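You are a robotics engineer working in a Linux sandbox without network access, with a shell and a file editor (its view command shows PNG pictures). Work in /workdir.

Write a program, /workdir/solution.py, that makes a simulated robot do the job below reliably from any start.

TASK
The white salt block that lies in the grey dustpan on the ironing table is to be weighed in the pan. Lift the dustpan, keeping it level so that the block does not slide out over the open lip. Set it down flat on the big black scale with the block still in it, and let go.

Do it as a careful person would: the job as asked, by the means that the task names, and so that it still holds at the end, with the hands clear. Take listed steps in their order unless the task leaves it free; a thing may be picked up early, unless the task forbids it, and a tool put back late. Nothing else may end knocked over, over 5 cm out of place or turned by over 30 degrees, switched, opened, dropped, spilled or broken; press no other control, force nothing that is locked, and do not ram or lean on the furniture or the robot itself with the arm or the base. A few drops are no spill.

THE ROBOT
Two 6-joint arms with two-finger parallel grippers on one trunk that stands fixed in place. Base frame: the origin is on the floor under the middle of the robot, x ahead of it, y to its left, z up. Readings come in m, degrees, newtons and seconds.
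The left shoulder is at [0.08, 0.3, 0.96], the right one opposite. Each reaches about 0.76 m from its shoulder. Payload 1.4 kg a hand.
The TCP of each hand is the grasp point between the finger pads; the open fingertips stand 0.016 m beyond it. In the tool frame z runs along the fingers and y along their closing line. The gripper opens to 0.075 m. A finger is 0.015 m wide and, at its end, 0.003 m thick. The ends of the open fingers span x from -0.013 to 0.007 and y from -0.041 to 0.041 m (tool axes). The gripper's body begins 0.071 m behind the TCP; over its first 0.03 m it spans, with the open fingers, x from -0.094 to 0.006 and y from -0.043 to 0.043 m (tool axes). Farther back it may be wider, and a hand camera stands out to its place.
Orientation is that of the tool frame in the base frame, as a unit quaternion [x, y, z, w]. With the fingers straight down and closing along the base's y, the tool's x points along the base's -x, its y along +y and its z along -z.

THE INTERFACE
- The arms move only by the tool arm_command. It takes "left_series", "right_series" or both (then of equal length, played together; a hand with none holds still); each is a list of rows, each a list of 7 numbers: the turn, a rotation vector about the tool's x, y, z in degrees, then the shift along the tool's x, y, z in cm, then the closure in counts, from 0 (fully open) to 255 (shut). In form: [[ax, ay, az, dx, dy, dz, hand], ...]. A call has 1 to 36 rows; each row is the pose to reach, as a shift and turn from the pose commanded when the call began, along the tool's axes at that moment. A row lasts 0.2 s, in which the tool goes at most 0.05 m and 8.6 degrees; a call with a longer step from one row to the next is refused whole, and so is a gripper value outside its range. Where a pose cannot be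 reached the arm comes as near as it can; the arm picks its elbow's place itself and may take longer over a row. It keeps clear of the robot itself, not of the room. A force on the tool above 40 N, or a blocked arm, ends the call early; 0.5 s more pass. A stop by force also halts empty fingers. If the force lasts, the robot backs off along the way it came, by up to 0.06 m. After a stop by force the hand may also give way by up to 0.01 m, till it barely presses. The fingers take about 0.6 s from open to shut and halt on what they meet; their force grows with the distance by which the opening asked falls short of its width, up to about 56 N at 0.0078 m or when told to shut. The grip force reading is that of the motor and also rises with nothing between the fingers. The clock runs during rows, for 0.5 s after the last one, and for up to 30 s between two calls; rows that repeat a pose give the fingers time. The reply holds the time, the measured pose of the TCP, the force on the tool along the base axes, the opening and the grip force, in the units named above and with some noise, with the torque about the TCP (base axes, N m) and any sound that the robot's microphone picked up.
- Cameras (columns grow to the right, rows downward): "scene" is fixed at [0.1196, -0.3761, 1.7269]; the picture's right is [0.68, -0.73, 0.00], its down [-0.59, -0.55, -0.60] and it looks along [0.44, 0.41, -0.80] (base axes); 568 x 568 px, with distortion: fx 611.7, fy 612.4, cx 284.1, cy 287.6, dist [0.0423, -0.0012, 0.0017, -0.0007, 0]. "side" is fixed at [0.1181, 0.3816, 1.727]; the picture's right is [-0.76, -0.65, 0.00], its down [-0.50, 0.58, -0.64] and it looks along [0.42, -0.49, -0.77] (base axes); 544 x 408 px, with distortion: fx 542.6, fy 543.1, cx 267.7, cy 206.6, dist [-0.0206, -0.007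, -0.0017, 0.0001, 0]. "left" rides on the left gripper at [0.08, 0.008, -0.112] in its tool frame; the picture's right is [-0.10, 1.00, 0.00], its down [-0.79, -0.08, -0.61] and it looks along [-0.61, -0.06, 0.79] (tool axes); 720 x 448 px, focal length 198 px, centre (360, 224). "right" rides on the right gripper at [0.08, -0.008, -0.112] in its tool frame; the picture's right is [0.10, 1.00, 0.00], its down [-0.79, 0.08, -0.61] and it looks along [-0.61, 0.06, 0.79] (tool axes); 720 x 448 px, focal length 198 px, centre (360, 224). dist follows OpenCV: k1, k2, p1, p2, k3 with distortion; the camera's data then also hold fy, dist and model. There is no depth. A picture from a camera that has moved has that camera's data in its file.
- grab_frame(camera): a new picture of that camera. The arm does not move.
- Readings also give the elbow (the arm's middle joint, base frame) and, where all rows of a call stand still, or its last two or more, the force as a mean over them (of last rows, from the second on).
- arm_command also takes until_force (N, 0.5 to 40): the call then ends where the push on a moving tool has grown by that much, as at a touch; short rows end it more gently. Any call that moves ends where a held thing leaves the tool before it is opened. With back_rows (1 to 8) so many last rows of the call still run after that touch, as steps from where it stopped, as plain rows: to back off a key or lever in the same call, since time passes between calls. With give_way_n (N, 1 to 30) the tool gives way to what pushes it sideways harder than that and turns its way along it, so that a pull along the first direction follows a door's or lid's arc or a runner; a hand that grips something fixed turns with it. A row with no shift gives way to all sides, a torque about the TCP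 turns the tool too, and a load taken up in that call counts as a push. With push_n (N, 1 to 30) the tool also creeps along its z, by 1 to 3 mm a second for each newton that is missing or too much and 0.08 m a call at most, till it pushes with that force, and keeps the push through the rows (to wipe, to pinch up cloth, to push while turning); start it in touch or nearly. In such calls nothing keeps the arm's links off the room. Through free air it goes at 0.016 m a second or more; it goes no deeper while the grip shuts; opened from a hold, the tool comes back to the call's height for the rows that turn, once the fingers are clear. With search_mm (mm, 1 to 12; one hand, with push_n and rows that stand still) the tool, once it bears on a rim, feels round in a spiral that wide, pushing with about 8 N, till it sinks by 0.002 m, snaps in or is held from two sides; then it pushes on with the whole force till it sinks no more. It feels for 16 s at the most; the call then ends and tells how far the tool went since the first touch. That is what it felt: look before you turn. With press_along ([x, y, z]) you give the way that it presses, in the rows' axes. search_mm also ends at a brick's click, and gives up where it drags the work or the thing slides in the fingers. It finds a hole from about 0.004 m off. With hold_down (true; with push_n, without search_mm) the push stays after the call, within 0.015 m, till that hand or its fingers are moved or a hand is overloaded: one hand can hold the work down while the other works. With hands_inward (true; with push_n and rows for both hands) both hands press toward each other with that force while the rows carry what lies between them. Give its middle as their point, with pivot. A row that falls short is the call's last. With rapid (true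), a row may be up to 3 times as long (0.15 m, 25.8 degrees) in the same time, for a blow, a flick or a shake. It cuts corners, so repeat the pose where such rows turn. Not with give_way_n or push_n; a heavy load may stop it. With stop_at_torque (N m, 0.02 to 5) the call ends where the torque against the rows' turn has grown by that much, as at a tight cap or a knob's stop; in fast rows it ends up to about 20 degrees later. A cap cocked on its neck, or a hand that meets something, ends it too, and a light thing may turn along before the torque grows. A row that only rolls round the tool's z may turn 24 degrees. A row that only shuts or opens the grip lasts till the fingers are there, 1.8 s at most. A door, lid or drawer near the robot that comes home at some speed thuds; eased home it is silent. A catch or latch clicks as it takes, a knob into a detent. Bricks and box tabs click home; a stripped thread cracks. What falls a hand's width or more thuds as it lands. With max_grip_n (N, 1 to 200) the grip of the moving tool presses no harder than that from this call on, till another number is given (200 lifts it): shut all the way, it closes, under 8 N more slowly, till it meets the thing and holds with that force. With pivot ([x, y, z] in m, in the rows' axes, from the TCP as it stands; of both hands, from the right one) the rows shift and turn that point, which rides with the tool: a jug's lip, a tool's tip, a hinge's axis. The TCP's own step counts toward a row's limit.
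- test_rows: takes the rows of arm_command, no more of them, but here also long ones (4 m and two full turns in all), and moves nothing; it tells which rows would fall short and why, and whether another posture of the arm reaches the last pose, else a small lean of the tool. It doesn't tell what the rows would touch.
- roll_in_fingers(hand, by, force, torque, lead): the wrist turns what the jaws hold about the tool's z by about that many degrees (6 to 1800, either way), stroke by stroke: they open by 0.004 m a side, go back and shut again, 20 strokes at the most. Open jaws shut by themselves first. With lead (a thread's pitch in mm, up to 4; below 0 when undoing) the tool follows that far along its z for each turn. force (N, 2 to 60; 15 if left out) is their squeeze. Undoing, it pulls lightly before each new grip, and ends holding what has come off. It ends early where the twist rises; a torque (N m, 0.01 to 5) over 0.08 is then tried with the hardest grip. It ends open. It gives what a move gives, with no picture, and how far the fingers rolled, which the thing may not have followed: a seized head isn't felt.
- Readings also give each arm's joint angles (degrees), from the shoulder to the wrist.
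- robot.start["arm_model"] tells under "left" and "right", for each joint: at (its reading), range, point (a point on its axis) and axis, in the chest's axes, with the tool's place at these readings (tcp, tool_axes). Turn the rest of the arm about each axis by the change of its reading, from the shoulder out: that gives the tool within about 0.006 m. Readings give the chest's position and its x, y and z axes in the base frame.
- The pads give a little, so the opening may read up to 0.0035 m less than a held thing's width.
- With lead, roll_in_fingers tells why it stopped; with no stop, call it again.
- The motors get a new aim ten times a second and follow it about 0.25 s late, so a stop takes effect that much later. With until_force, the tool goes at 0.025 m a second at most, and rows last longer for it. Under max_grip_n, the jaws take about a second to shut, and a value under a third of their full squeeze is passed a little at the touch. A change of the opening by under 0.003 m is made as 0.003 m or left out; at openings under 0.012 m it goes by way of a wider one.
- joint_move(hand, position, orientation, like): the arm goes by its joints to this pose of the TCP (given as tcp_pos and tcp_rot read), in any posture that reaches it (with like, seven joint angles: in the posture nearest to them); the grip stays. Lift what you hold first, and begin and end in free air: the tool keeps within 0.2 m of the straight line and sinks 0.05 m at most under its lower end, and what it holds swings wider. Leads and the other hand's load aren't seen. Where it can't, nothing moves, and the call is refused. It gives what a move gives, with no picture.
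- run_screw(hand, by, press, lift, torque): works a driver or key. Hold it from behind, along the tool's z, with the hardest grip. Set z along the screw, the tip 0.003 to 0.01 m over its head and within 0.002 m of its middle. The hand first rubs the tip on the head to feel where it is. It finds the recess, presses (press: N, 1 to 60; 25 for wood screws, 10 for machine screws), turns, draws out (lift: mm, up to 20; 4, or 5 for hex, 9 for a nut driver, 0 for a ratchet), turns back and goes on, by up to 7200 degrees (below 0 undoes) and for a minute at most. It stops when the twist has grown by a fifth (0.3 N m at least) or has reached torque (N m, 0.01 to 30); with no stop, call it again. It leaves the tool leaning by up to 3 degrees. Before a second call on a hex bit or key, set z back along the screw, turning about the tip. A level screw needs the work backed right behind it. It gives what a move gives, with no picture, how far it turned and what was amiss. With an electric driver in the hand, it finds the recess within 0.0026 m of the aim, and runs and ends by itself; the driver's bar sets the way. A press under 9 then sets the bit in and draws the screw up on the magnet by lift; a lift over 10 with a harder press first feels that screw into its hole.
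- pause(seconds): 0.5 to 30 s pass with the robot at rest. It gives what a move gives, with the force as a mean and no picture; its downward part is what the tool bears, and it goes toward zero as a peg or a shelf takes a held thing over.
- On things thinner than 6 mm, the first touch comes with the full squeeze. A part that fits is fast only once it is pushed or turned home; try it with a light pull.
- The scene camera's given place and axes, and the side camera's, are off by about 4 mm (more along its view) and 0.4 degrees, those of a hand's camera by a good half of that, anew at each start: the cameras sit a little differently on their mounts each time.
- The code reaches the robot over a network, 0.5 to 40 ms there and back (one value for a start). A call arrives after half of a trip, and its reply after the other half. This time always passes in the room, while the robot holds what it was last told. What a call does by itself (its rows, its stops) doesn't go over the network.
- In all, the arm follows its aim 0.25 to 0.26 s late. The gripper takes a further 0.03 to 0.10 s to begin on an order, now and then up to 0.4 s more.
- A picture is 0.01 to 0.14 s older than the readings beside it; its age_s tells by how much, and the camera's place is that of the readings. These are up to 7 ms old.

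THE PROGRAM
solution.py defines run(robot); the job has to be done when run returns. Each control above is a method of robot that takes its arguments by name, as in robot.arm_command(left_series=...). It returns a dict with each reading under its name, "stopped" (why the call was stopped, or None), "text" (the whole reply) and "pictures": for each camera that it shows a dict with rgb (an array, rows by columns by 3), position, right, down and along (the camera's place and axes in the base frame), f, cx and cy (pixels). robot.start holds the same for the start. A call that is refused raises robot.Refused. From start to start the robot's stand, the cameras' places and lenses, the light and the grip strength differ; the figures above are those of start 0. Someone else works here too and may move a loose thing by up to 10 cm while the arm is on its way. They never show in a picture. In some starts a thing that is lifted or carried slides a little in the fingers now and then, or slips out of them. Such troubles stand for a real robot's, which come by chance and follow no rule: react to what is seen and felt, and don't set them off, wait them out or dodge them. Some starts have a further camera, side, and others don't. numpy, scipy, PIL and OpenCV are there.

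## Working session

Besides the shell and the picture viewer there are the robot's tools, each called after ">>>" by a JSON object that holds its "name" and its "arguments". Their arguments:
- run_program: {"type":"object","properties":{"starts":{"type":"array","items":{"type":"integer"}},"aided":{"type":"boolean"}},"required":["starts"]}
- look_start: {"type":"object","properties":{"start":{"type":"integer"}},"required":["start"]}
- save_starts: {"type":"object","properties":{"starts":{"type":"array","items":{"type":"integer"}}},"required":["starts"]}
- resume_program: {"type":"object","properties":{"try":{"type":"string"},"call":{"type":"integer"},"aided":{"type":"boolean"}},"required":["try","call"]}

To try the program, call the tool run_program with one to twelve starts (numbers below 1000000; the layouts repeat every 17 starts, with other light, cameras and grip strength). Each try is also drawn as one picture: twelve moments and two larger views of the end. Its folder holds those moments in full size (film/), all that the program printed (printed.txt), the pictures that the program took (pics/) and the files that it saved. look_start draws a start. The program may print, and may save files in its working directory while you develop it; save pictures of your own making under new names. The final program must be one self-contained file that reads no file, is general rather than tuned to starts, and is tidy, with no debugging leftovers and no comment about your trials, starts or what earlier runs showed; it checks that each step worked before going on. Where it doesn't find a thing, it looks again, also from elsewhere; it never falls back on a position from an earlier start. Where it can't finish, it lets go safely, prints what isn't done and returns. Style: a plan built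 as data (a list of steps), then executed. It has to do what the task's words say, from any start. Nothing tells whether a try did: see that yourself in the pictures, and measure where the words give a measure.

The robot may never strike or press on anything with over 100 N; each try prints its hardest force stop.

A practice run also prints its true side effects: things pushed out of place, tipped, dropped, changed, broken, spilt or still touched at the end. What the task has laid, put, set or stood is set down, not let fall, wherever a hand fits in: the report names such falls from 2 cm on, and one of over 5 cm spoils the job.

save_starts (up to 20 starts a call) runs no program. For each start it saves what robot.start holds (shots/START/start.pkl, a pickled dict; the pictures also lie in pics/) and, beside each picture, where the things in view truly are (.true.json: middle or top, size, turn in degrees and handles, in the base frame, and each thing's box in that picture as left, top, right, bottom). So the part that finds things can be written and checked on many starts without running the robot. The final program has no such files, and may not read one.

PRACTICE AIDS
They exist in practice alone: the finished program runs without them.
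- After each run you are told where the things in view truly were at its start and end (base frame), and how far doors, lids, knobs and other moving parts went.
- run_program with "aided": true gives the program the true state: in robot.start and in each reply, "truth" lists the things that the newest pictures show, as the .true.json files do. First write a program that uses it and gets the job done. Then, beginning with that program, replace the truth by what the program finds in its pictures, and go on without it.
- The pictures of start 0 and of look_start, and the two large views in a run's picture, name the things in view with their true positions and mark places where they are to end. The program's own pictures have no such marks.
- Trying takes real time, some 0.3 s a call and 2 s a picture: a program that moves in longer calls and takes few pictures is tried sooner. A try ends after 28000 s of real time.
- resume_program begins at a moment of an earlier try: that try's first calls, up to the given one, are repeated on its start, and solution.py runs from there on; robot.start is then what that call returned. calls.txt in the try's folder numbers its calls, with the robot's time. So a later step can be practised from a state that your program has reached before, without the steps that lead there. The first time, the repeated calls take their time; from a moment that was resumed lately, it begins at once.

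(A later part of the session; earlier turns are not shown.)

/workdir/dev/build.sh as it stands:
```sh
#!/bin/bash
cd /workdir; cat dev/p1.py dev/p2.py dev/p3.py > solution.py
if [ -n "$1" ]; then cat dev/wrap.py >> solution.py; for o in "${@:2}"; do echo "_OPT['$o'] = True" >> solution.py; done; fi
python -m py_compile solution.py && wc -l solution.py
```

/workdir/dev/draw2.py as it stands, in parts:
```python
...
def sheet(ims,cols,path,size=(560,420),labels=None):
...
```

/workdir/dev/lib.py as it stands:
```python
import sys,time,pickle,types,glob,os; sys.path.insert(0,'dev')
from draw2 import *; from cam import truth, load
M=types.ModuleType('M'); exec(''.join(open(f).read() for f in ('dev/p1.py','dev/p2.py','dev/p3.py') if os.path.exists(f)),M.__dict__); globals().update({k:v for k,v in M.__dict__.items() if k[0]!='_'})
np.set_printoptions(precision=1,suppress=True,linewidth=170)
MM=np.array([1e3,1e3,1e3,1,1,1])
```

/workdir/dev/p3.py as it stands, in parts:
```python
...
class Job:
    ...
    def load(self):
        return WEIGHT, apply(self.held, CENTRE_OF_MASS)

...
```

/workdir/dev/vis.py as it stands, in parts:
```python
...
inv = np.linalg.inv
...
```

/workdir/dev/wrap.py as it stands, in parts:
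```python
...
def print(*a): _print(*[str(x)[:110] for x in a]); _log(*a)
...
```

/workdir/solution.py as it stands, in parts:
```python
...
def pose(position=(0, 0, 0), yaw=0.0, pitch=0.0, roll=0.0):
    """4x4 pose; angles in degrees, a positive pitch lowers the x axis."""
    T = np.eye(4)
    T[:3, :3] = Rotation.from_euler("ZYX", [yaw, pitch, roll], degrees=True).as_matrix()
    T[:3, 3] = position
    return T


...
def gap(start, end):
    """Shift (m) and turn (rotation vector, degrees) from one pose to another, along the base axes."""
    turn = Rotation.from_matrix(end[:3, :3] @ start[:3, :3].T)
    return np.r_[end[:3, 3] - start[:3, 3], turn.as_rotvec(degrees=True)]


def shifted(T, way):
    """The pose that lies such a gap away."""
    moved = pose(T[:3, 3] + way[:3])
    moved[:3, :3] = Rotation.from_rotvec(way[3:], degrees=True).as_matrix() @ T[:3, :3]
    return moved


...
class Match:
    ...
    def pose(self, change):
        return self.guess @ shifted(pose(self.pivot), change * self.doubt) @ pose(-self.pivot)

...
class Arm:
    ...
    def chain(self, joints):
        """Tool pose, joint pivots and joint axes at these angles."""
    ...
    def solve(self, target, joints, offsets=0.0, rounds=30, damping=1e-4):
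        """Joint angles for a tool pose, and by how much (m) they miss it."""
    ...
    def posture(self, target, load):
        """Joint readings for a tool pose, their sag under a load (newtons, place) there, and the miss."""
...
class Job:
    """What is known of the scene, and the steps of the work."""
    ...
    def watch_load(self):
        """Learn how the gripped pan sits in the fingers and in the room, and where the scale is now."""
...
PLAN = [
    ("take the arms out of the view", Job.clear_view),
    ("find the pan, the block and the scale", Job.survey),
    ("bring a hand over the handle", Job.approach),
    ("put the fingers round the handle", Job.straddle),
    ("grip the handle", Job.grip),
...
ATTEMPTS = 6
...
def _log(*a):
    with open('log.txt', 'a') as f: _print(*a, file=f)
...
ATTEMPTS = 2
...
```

>>> {"name": "run_program", "arguments": {"starts": [7], "aided": true}}

```text
start 7: the program ran to its end; ended at 227 s after 207 calls; force stops 0; side effects: none; picture: runs/014_start7/film.png
truly, at the start (base frame, m): dustpan middle [0.472, -0.22, 0.918], turned 0.0 degrees; bathroom scale pan top [0.502, 0.12, 0.91], turned 90.0 degrees; clothes peg middle [0.486, 0.401, 0.889], turned -89.0 degrees; clothes peg jaw middle [0.495, 0.405, 0.889], turned to -0.0 degrees (shut 0.0, open 17.0); salt block middle [0.51, -0.22, 0.912], turned 90.0 degrees; clothes peg middle [0.514, 0.399, 0.889], turned -92.0 degrees; clothes peg jaw middle [0.522, 0.402, 0.889], turned to -0.0 degrees (shut 0.0, open 17.0); clothes peg middle [0.543, 0.392, 0.889], turned -91.0 degrees; clothes peg middle [0.487, 0.485, 0.889], turned -88.0 degrees; clothes peg jaw middle [0.551, 0.395, 0.889], turned to -0.0 degrees (shut 0.0, open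 17.0); clothes peg jaw middle [0.495, 0.489, 0.889], turned to -0.0 degrees (shut 0.0, open 17.0); bathroom scale middle [0.52, 0.12, 0.898], turned 90.0 degrees; clothes peg middle [0.57, 0.389, 0.889], turned -87.0 degrees; clothes peg middle [0.514, 0.483, 0.889], turned -93.0 degrees; peg box middle [0.558, 0.43, 0.9], turned -90.0 degrees; clothes peg jaw middle [0.523, 0.486, 0.889], turned to -0.0 degrees (shut 0.0, open 17.0)
truly, at the end (base frame, m): dustpan middle [0.46, -0.228, 0.918], turned 1.0 degrees; bathroom scale pan top [0.502, 0.12, 0.91], turned 90.0 degrees; salt block middle [0.497, -0.227, 0.912], turned 91.0 degrees; clothes peg middle [0.486, 0.401, 0.889], turned -89.0 degrees; clothes peg middle [0.487, 0.485, 0.889], turned -88.0 degrees; clothes peg jaw middle [0.495, 0.405, 0.889], turned to -0.0 degrees (shut 0.0, open 17.0); clothes peg jaw middle [0.495, 0.489, 0.889], turned to -0.0 degrees (shut 0.0, open 17.0); powder scale tare button middle [0.452, 0.625, 0.899], slid to -0.0 (shut 0.0, open 0.002); clothes peg middle [0.514, 0.483, 0.889], turned -93.0 degrees; clothes peg middle [0.514, 0.399, 0.889], turned -92.0 degrees; clothes peg jaw middle [0.523, 0.486, 0.889], turned to -0.0 degrees (shut 0.0, open 17.0); clothes peg jaw middle [0.522, 0.402, 0.889], turned to -0.0 degrees (shut 0.0, open 17.0); clothes peg middle [0.542, 0.48, 0.889], turned -92.0 degrees; clothes peg middle [0.543, 0.392, 0.889], turned -91.0 degrees; clothes peg jaw middle [0.551, 0.483, 0.889], turned to -0.0 degrees (shut 0.0, open 17.0); clothes peg jaw middle [0.551, 0.395, 0.889], turned to -0.0 degrees (shut 0.0, open 17.0)
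truly, parts that move: clothes peg jaw turns from 0 (shut) to 17 (open) degrees: -0 at the start, -0 to -0 on the way, -0 at the end; clothes peg jaw turns from 0 (shut) to 17 (open) degrees: -0 at the start, -0 to -0 on the way, -0 at the end; clothes peg jaw turns from 0 (shut) to 17 (open) degrees: -0 at the start, -0 to -0 on the way, -0 at the end; clothes peg jaw turns from 0 (shut) to 17 (open) degrees: -0 at the start, -0 to -0 on the way, -0 at the end; clothes peg jaw turns from 0 (shut) to 17 (open) degrees: -0 at the start, -0 to -0 on the way, -0 at the end; powder scale tare button slides from 0 (shut) to 2 (open) mm: -0 at the start, -0 to -0 on the way, -0 at the end; clothes peg jaw turns from 0 (shut) to 17 (open) degrees: -0 at the start, -0 to -0 on the way, -0 at the end
Done: the pan lies flat on the scale with the block in it, and the hands are clear.
cpu 79 time 227 calls 207
```

```bash
cd /workdir; grep -v sight_h runs/014_start7/log.txt | sed 's/  */ /g; s/ err [^]]*]//; s/ S[0-9].*//; s/watch_l pan \[[^]]*]//' | cut -c1-200
```

```text
 8.1 #6 survey pan [ 425 -218 882][-0.1 0.2 -0.4] scale [519 123 905][-0.4 0. 0. ] | [ 472 -220 918] y0.0 t0 z[0.886, 0.95] | [520 120 898] y90.0 t0 z[0.886, 0.91] | blk [ 510 -220 912] y90.0 t0 z[0.8
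== grasp 40 -0.022 0.026
 37.2 #25 [-0.1 -0.1 -0.4] hold [-0.5 -0.6 -2.3 -0.4 0.2 0.4] lead 2/7 w21.5 g54 F[-1 1 0] | [ 472 -220 918] y0.0 t0 z[0.886, 0.95] P58 P59 P74 P73
 43.4 #29 [-0. 5. -0.4] hold [ 1.2 -0.6 -2.9 0.2 -7.6 0.1] lead 47/50 w21.5 g53 F[ 0 -1 -5] | [ 481 -220 933] y0.0 t5 z[0.886, 0.979] P60 P68 P73 P68
 48.4 #33 [-0.1 3.4 -0.5] hold [ 1.4 -0.4 -3.3 0.3 -9.5 0.2] lead 67/70 w21.5 g53 F[ 4 0 -6] | [ 464 -223 942] y0.0 t3 z[0.9, 0.984] P65 P71 P69
 50.4 #37 [-0.1 -0.5 -0.2] hold [ 1. -0.3 -3.2 0.4 -9.4 0.3] lead 69/73 w21.5 g54 F[ 4 2 -5] | [ 468 -222 951] y0.0 t0 z[0.918, 0.984] P66 P71 P69
dq [ 0.2 -2.8 -1.5 -10.4 1.8 -0.3]
 51.8 #41 [ 0.8 -0.8 -0.4] hold [ 0.8 -0.5 -3.3 0.6 -9.4 0.2] lead 74/78 w21.5 g53 F[-3 -3 -9] | [ 463 -192 949] y1.0 t1 z[0.915, 0.984] P67 P72 P70
 53.2 #45 [-0.8 -1.3 -0.3] hold [ 0.9 -0.2 -3.5 0.5 -9.4 0.2] lead 72/76 w21.5 g54 F[ 4 3 -6] | [ 473 -223 956] y-1.0 t1 z[0.92, 0.992] P66 P73 P68
 60.2 #50 [-0.1 -0.1 -0.4] hold [ 1. -0.6 -3.5 0.3 -9.4 0.2] lead 4/9 w21.5 g53 F[-3 0 7] | [ 470 -222 918] y0.0 t0 z[0.886, 0.95] P67 P76 P74
== grasp 40 -0.018 0.026
 76.1 #63 [-0.3 0.1 -0.4] hold [ 1. 1. 0.2 -0.7 -0.9 -0.9] lead 3/9 w21.7 g54 F[2 2 2] | [ 471 -221 918] y0.0 t0 z[0.886, 0.95] P50 P52 P74 P73
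 83.3 #67 [-0.4 3.6 -0.2] hold [ 2.1 -0.7 0.7 0. -5.6 -0.2] lead 51/54 w21.7 g54 F[ 0 0 -6] | [ 476 -221 929] y0.0 t4 z[0.886, 0.972] P60 P72 P73 P67
 89.1 #71 [-0.3 2. 0.2] hold [ 1.5 -0.8 0.9 -0.1 -7.1 -0.1] lead 64/67 w21.7 g54 F[ 4 2 -6] | [ 466 -224 946] y0.0 t2 z[0.908, 0.985] P71 P72 P69
 91.1 #75 [ 0. -0.1 0. ] hold [ 1.3 -0.4 0.7 0.1 -7.2 -0.1] lead 67/71 w21.7 g54 F[ 3 1 -6] | [ 467 -223 951] y0.0 t0 z[0.918, 0.983] P71 P71 P69
dq [ 0.2 -2.8 -1.7 -9.6 1.9 -0.4]
 92.7 #79 [ 0.8 -1. -0.7] hold [ 1.4 -0.4 0.5 0.2 -7.3 -0.2] lead 70/74 w21.7 g53 F[-3 -2 -6] | [ 462 -193 953] y1.0 t1 z[0.917, 0.988] P71 P73 P69
 94.2 #83 [-0.5 -1.6 -0.5] hold [ 1.3 -0.5 0.6 0. -7.3 -0.1] lead 68/72 w21.7 g54 F[ 7 4 -4] | [ 472 -222 956] y0.0 t2 z[0.919, 0.994] P70 P73 P69
101.2 #88 [-0.1 0. -0.4] hold [ 1.5 -0.5 0.9 0.1 -7.3 -0.2] lead 4/10 w21.7 g53 F[-3 0 4] | [ 468 -224 918] y0.0 t0 z[0.886, 0.95] P70 P76 P74
== grasp 40 -0.02 0.023
120.9 #103 [-0. -0.2 -0.4] hold [-1.6 -0.6 -2.8 0.5 1.5 0.3] lead 1/7 w20.9 g54 F[-3 -1 0] | [ 469 -224 918] y0.0 t0 z[0.886, 0.95] P60 P60 P76 P73
126.6 #107 [ 0.1 4.5 -0.3] hold [ 0.4 -0.7 -4.1 0.8 -5.8 -0.1] lead 49/53 w21.1 g54 F[-4 -1 -7] | [ 475 -224 931] y0.0 t4 z[0.886, 0.976] P56 P69 P74 P67
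132.9 #111 [ 0.1 0.7 -0.1] hold [ 0.1 -0.4 -3.8 0.8 -5.6 -0. ] lead 65/69 w21.1 g54 F[ 2 0 -4] | [ 463 -225 947] y0.0 t1 z[0.913, 0.981] P69 P73 P71
134.4 #115 [ 0.1 -0.3 0. ] hold [ 0.1 -0.5 -4.3 1. -5.5 0.2] lead 68/72 w21.1 g54 F[ 2 0 -7] | [ 465 -224 950] y0.0 t0 z[0.917, 0.982] P68 P71 P69
dq [ 0.3 -2.9 -1.8 -9.3 2. -0.2]
135.9 #119 [ 0.7 -1.5 -0.5] hold [ 0. -0.4 -3.9 1.1 -5.6 -0.1] lead 69/73 w21.1 g54 F[-3 -2 -7] | [ 463 -194 954] y1.0 t1 z[0.917, 0.99] P69 P73 P70
137.3 #123 [-0.8 -1.9 -0.1] hold [-0.3 -0.4 -4.2 0.9 -5.6 -0. ] lead 65/69 w21.1 g53 F[ 0 0 -7] | [ 471 -224 959] y-1.0 t2 z[0.922, 0.997] P69 P73 P69
144.2 #128 [ 0. -0. -0.4] hold [ 0.2 -0.6 -4.1 0.8 -5.4 -0.1] lead 5/10 w21.1 g53 F[-7 -1 4] | [ 465 -225 918] y0.0 t0 z[0.886, 0.95] P68 P75 P73
== grasp 33 -0.019 0.024
162.9 #143 [-0. -0.1 -0.4] hold [-0.9 -0.9 -4.2 -0.5 0.7 -0.1] lead 3/7 w20.9 g53 F[-1 0 2] | [ 466 -225 918] y0.0 t0 z[0.886, 0.95] P53 P53 P76 P73
169.0 #147 [ 0. 4.2 -0.2] hold [ 2.8 0.1 -5.9 -0.1 -6.4 -1.4] lead 44/47 w20.9 g54 F[-1 -2 -6] | [ 472 -225 930] y0.0 t4 z[0.886, 0.975] P33 P62 P73 P66
174.0 #151 [-0.4 6.2 -0.9] hold [ 2.2 -0.7 -6.3 0.5 -11.5 -0.3] lead 58/63 w20.9 g53 F[ 4 1 -6] | [ 460 -227 942] y0.0 t6 z[0.891, 0.993] P61 P69 P73 P67
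179.6 #155 [ 0.1 -0.3 0.1] hold [ 1.5 -0.4 -6.4 0.5 -11.5 -0.1] lead 65/70 w20.9 g52 F[ 4 0 -4] | [ 461 -227 951] y0.0 t0 z[0.918, 0.984] P68 P71 P70
dq [ 0.1 -2.9 -1.6 -9.3 1.6 -0.4]
181.1 #159 [ 0.8 -0.8 -0.3] hold [ 1.2 -0.5 -6.4 0.6 -11.5 -0.1] lead 70/73 w20.9 g53 F[-7 -5 -8] | [ 457 -196 952] y1.0 t1 z[0.917, 0.987] P68 P72 P71
182.7 #163 [-0.3 -1.9 -0.3] hold [ 1.5 -0.6 -6.5 0.5 -11.3 -0.2] lead 66/70 w20.9 g53 F[ 5 2 -5] | [ 467 -226 957] y0.0 t2 z[0.919, 0.994] P69 P73 P70
189.4 #168 [ 0.2 0. -0.4] hold [ 2.3 -0.5 -6.3 0.4 -11.3 -0.3] lead 5/10 w20.9 g54 F[-2 -1 7] | [ 462 -227 918] y0.0 t0 z[0.886, 0.95] P68 P75 P73
== grasp 45 -0.02 0.023
202.2 #181 [ 0.4 -0.1 -0.3] hold [ 1.5 -0.6 -1. -0.4 1.4 -0.5] lead 1/7 w20.9 g54 F[-2 0 2] | [ 462 -227 918] y1.0 t0 z[0.886, 0.95] P73 P75 P73
206.2 #185 [ 0.3 2.7 -0.4] hold [ 2.6 -0.5 -2. -0. -3.3 -0.4] lead 61/64 w20.9 g53 F[-3 -1 -9] | [ 463 -227 926] y0.0 t3 z[0.886, 0.965] P56 P68 P72 P69
210.6 #189 [ 0.2 -0.6 0.7] hold [ 2.2 -0.6 -2. -0.1 -3.2 -0.2] lead 66/69 w20.9 g54 F[ 2 1 -11] | [ 460 -228 953] y0.0 t1 z[0.918, 0.988] P67 P70 P70
dq [ 0.2 -2.7 -1.9 -8.9 2. -0.2]
212.1 #193 [ 1.1 -0.9 -0.8] hold [ 2.5 -0.4 -2. 0. -3.2 -0.2] lead 71/74 w20.9 g53 F[-5 -4 -7] | [ 454 -198 950] y1.0 t1 z[0.914, 0.986] P66 P70 P70
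213.5 #197 [-0.7 -1.2 -0.3] hold [ 1.9 -0.5 -2.1 -0.1 -3. -0.2] lead 69/72 w20.9 g54 F[ 2 2 -7] | [ 462 -229 956] y0.0 t1 z[0.92, 0.992] P66 P72 P69
220.3 #202 [ 0.7 -0.2 -0.3] hold [ 2.4 -0.5 -2.1 -0.1 -3.1 -0.2] lead 4/9 w20.9 g54 F[-2 -2 7] | [ 460 -228 918] y1.0 t0 z[0.886, 0.95] P68 P75 P73
Done: the pan lies flat on the scale with the block in it, and the hands are clear.
cpu 79 time 227 calls 207
```

```bash
cd /workdir; ls shots/10/pics; python - <<'E'
import json
for c in ('right','left'):
    d=json.load(open(f'shots/10/pics/000_{c}.true.json')); print(c,[k for k in d if k!='things'],[(t['name'],t.get('box')) for t in d['things']][:8])
print(d['things'][:1])
E
python - <<'E'
import sys; sys.path.insert(0,'/workdir/dev')
import os; os.chdir('/workdir')
from lib import *
ims=[load(f'shots/{s}/pics/000_{c}.png')['rgb'][...,::-1] for s in (10,1,4,7) for c in ('left','right')]
sheet(ims,4,'dev/o.png',size=(360,224))
E
```

```text
000_left.json
000_left.png
000_left.true.json
000_right.json
000_right.png
000_right.true.json
000_scene.json
000_scene.png
000_scene.true.json
000_side.json
000_side.png
000_side.true.json
right ['time_s'] [('dustpan', [393, 256, 578, 403]), ('bathroom scale pan', None), ('clothes peg', None), ('salt block', [415, 378, 466, 419]), ('clothes peg jaw', None), ('clothes peg', None), ('clothes peg jaw', None), ('clothes peg', None)]
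left ['time_s'] [('dustpan', [0, 330, 176, 389]), ('bathroom scale pan', None), ('clothes peg', None), ('salt block', [0, 376, 71, 404]), ('clothes peg jaw', None), ('clothes peg', None), ('clothes peg jaw', None), ('clothes peg', None)]
[{'name': 'dustpan', 'centre': [0.472, -0.22, 0.918], 'size': [0.343, 0.245, 0.064], 'yaw': 0.0, 'tilt': 0, 'foot_top_z': [0.886, 0.95], 'handles': [[0.353, -0.22, 0.935]], 'box': [0, 330, 176, 389]}]
```

View /workdir/dev/o.png

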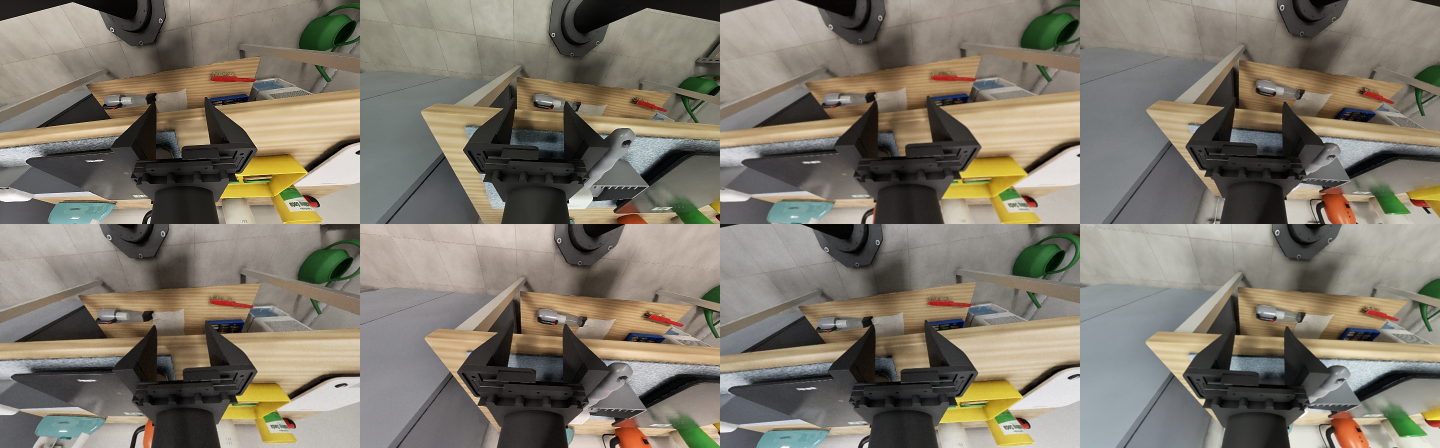

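```bash
cd /workdir; cat > dev/exp5.py <<'E'

def _call(a, targets, **opt):
    poses, c = [], a.command
    for T, rows in targets:
        way = gap(c, T); poses += [shifted(c, way * (k + 1) / rows) for k in range(rows)]; c = T
    ways = [gap(np.eye(4), inv(a.command) @ P) for P in poses]
    r = a.reply = a.robot.r.arm_command(right_series=[[*w[3:].tolist(), *(100 * w[:3]).tolist(), 255] for w in ways], **opt)
    return _after(a, r, c)
def _after(a, r, c):
    a.joints = np.array(r['right_joint angles'])[a.JOINTS]
    txt = 'dq %s %s' % (a.solve(c, a.joints)[0] - a.joints, [t['foot_top_z'] for t in r.get('truth') or [] if t['name'] == 'dustpan'])
    a.command = a.reading if r['stopped'] else c
    return txt + ' ' + str(r['stopped'])[:90] + str([l for l in r['text'].split('\n') if not l.startswith(('left', 'right', 'chest', 'time', 'stop'))])[:200]
def _lift(j):
    a = j.arm; a.trim = np.zeros(6); R0 = a.reading
    def up(z):
        aim, sag, _ = a.posture(pose((0, 0, z)) @ j.pan @ inv(j.held), j.load()); return a.chain(aim + sag)[0]
    U = up(0.012); _log('off', a.offsets, 'q', a.joints)
    def home(): _call(a, [(R0, 12)])
    _log('updown', _call(a, [(U, 12), (U, 8), (R0, 14)]))
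    _log('torque', _call(a, [(U, 14)], stop_at_torque=5)); home()
    _log('giveway', _call(a, [(U, 14)], give_way_n=30)); home()
    try:
        _call(a, [(shifted(R0, .25 * gap(R0, U)), 6)])
        r = a.reply = a.robot.r.joint_move(hand='right', position=U[:3, 3].tolist(), orientation=Rotation.from_matrix(U[:3, :3]).as_quat().tolist(), like=list(a.reply['right_joint angles']))
        _log('joint', _after(a, r, U), r['time_s'])
        r = a.reply = a.robot.r.pause(seconds=1); _log('pause', _after(a, r, a.command), r['time_s'])
        j.watch_load()
    except a.robot.Refused as e: _log('refused', e)
    home(); j.done = True
PLAN[5] = ('lift', _lift); ATTEMPTS = 1
Job.back_off = lambda j: None
E
dev/build.sh dev; cat dev/exp5.py >> solution.py
```

```text
871 solution.py
```

>>> {"name": "run_program", "arguments": {"starts": [10], "aided": true}}

```text
start 10: the program ran to its end; ended at 64 s after 37 calls; force stops 0; side effects: dustpan is still touched; picture: runs/015_start10/film.png
truly, at the start (base frame, m): dustpan middle [0.472, -0.22, 0.918], turned 0.0 degrees; bathroom scale pan top [0.502, 0.12, 0.91], turned 90.0 degrees; clothes peg middle [0.486, 0.401, 0.889], turned -89.0 degrees; salt block middle [0.51, -0.22, 0.912], turned 90.0 degrees; clothes peg jaw middle [0.495, 0.405, 0.889], turned to -0.0 degrees (shut 0.0, open 17.0); clothes peg middle [0.514, 0.399, 0.889], turned -92.0 degrees; clothes peg jaw middle [0.522, 0.402, 0.889], turned to -0.0 degrees (shut 0.0, open 17.0); clothes peg middle [0.543, 0.392, 0.889], turned -91.0 degrees; clothes peg middle [0.487, 0.485, 0.889], turned -88.0 degrees; clothes peg jaw middle [0.551, 0.395, 0.889], turned to -0.0 degrees (shut 0.0, open 17.0); clothes peg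 jaw middle [0.495, 0.489, 0.889], turned to -0.0 degrees (shut 0.0, open 17.0); bathroom scale middle [0.52, 0.12, 0.898], turned 90.0 degrees; clothes peg middle [0.57, 0.389, 0.889], turned -87.0 degrees; clothes peg middle [0.514, 0.483, 0.889], turned -93.0 degrees; peg box middle [0.558, 0.43, 0.9], turned -90.0 degrees; clothes peg jaw middle [0.523, 0.486, 0.889], turned to -0.0 degrees (shut 0.0, open 17.0)
truly, at the end (base frame, m): dustpan middle [0.467, -0.219, 0.918], turned 1.0 degrees; bathroom scale pan top [0.502, 0.12, 0.91], turned 90.0 degrees; salt block middle [0.504, -0.219, 0.912], turned 91.0 degrees; clothes peg middle [0.486, 0.401, 0.889], turned -89.0 degrees; clothes peg middle [0.487, 0.485, 0.889], turned -88.0 degrees; clothes peg jaw middle [0.495, 0.405, 0.889], turned to -0.0 degrees (shut 0.0, open 17.0); clothes peg jaw middle [0.495, 0.489, 0.889], turned to -0.0 degrees (shut 0.0, open 17.0); powder scale tare button middle [0.452, 0.625, 0.899], slid to -0.0 (shut 0.0, open 0.002); clothes peg middle [0.514, 0.399, 0.889], turned -92.0 degrees; clothes peg middle [0.514, 0.483, 0.889], turned -93.0 degrees; bathroom scale middle [0.52, 0.12, 0.898], turned 90.0 degrees; clothes peg jaw middle [0.522, 0.402, 0.889], turned to -0.0 degrees (shut 0.0, open 17.0); clothes peg jaw middle [0.523, 0.486, 0.889], turned to -0.0 degrees (shut 0.0, open 17.0); clothes peg middle [0.542, 0.48, 0.889], turned -92.0 degrees; clothes peg middle [0.543, 0.392, 0.889], turned -91.0 degrees; clothes peg jaw middle [0.551, 0.483, 0.889], turned to -0.0 degrees (shut 0.0, open 17.0)
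truly, parts that move: clothes peg jaw turns from 0 (shut) to 17 (open) degrees: -0 at the start, -0 to -0 on the way, -0 at the end; clothes peg jaw turns from 0 (shut) to 17 (open) degrees: -0 at the start, -0 to -0 on the way, -0 at the end; clothes peg jaw turns from 0 (shut) to 17 (open) degrees: -0 at the start, -0 to -0 on the way, -0 at the end; clothes peg jaw turns from 0 (shut) to 17 (open) degrees: -0 at the start, -0 to -0 on the way, -0 at the end; clothes peg jaw turns from 0 (shut) to 17 (open) degrees: -0 at the start, -0 to -0 on the way, -0 at the end; powder scale tare button slides from 0 (shut) to 2 (open) mm: -0 at the start, -0 to -0 on the way, -0 at the end; clothes peg jaw turns from 0 (shut) to 17 (open) degrees: -0 at the start, -0 to -0 on the way, -0 at the end; clothes peg jaw turns from 0 (shut) to 17 (open) degrees: -0 at the start, -0 to -0 on the way, -0 at the end
Done: the pan lies flat on the scale with the block in it, and the hands are clear.
cpu 15 time 35 calls 28
```

```bash
cd /workdir; grep -v survey runs/015_start10/log.txt | sed 's/  */ /g; s/ S[0-9].*//; s/toG [^]]*]//' | cut -c1-330
```

```text
 22.2 #11 sight_h  err [ 1 -14 -27 -2 10 2] off [-3.8 6.6 -2. 4.4 -3.6 -4.7] F[ 2 -1 -1] P73 P82 P72
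 26.6 #15 sight_h  err [ 14 -15 -48 -4 10 2] off [-5.5 10.1 -2.1 1.3 -6.1 -5. ] F[3 0 2] P73 P84 P59 P65
 30.7 #17 sight_h  err [ 15 -15 -47 -4 11 3] off [-5.5 11.6 -4.5 2.9 -6.4 -4.9] F[1 0 2] P69
 31.8 #19 sight_h  err [ 15 -14 -48 -4 10 3] off [-5.4 12. -4.5 2.1 -6.5 -5. ] F[4 2 2] P70
 32.8 #21 sight_h  err [ 15 -14 -49 -4 10 3] off [-5.4 12. -4.2 1.5 -6.5 -5.1] F[4 2 0] P70
 34.7 #25 watch_l pan [ 431 -220 882][-0.2 -0.3 -0.2] hold [-1.1 -0.8 -1.8 -0.1 0.1 0.3] err [ 15 -13 -49 -4 11 3] lead 1/52 w21.6 g50 F[2 3 0] | [ 472 -220 918] y0.0 t0 z[0.886, 0.95] P72 P73 P81
off [-5.6 12. -4.4 1.9 -6.8 -5. ] q [ 24.1 -21.3 147.7 -7.1 111.5 16.2]
updown dq [ 0. 0.7 -0.2 -1.1 0.4 -0.2] [[0.886, 0.95]] None[]
torque dq [ -0. -2.8 -2.8 -10.7 2.2 -0.3] [[0.886, 0.95]] stopped in row 14 (right hand): the arm was blocked; the commanded pose is now the measure[]
giveway dq [ -0. -2.3 -3.4 -10.3 2.2 0.1] [[0.886, 0.95]] stopped in row 14 (right hand): the arm was blocked; the commanded pose is now the measure[]
joint dq [ 0.1 -2.6 -2.9 -7.4 1.7 0.4] [[0.886, 0.96]] None[] 58.7
pause dq [ 0.1 -2.6 -2.8 -7.7 1.7 0.4] [[0.886, 0.96]] None[] 60.2
 34.7 #28 watch_l pan [ 429 -217 888][0. 0.8 0.8] hold [-0.5 -0.9 -2.4 -0.1 -0.6 0.1] err [ 12 -12 -53 -3 12 3] lead 68/119 w21.6 g50 F[ 2 1 -10] | [ 470 -218 923] y0.0 t1 z[0.886, 0.96] P74 P78 P75
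Done: the pan lies flat on the scale with the block in it, and the hands are clear.
cpu 15 time 35 calls 28
```

```bash
cd /workdir; tail -9 runs/015_start10/calls.txt | cut -c1-200; for s in shots/*; do [ -f $s/pics/000_side.png ] || echo -n "noside:$s "; done; echo; ls shots | wc -l
```

```text
29 53.2 s arm_command
30 56.2 s arm_command
31 57.9 s arm_command
32 58.7 s joint_move
33 60.2 s pause
34 60.2 s grab_frame
35 60.4 s grab_frame
36 60.5 s grab_frame
37 63.7 s arm_command

37
```

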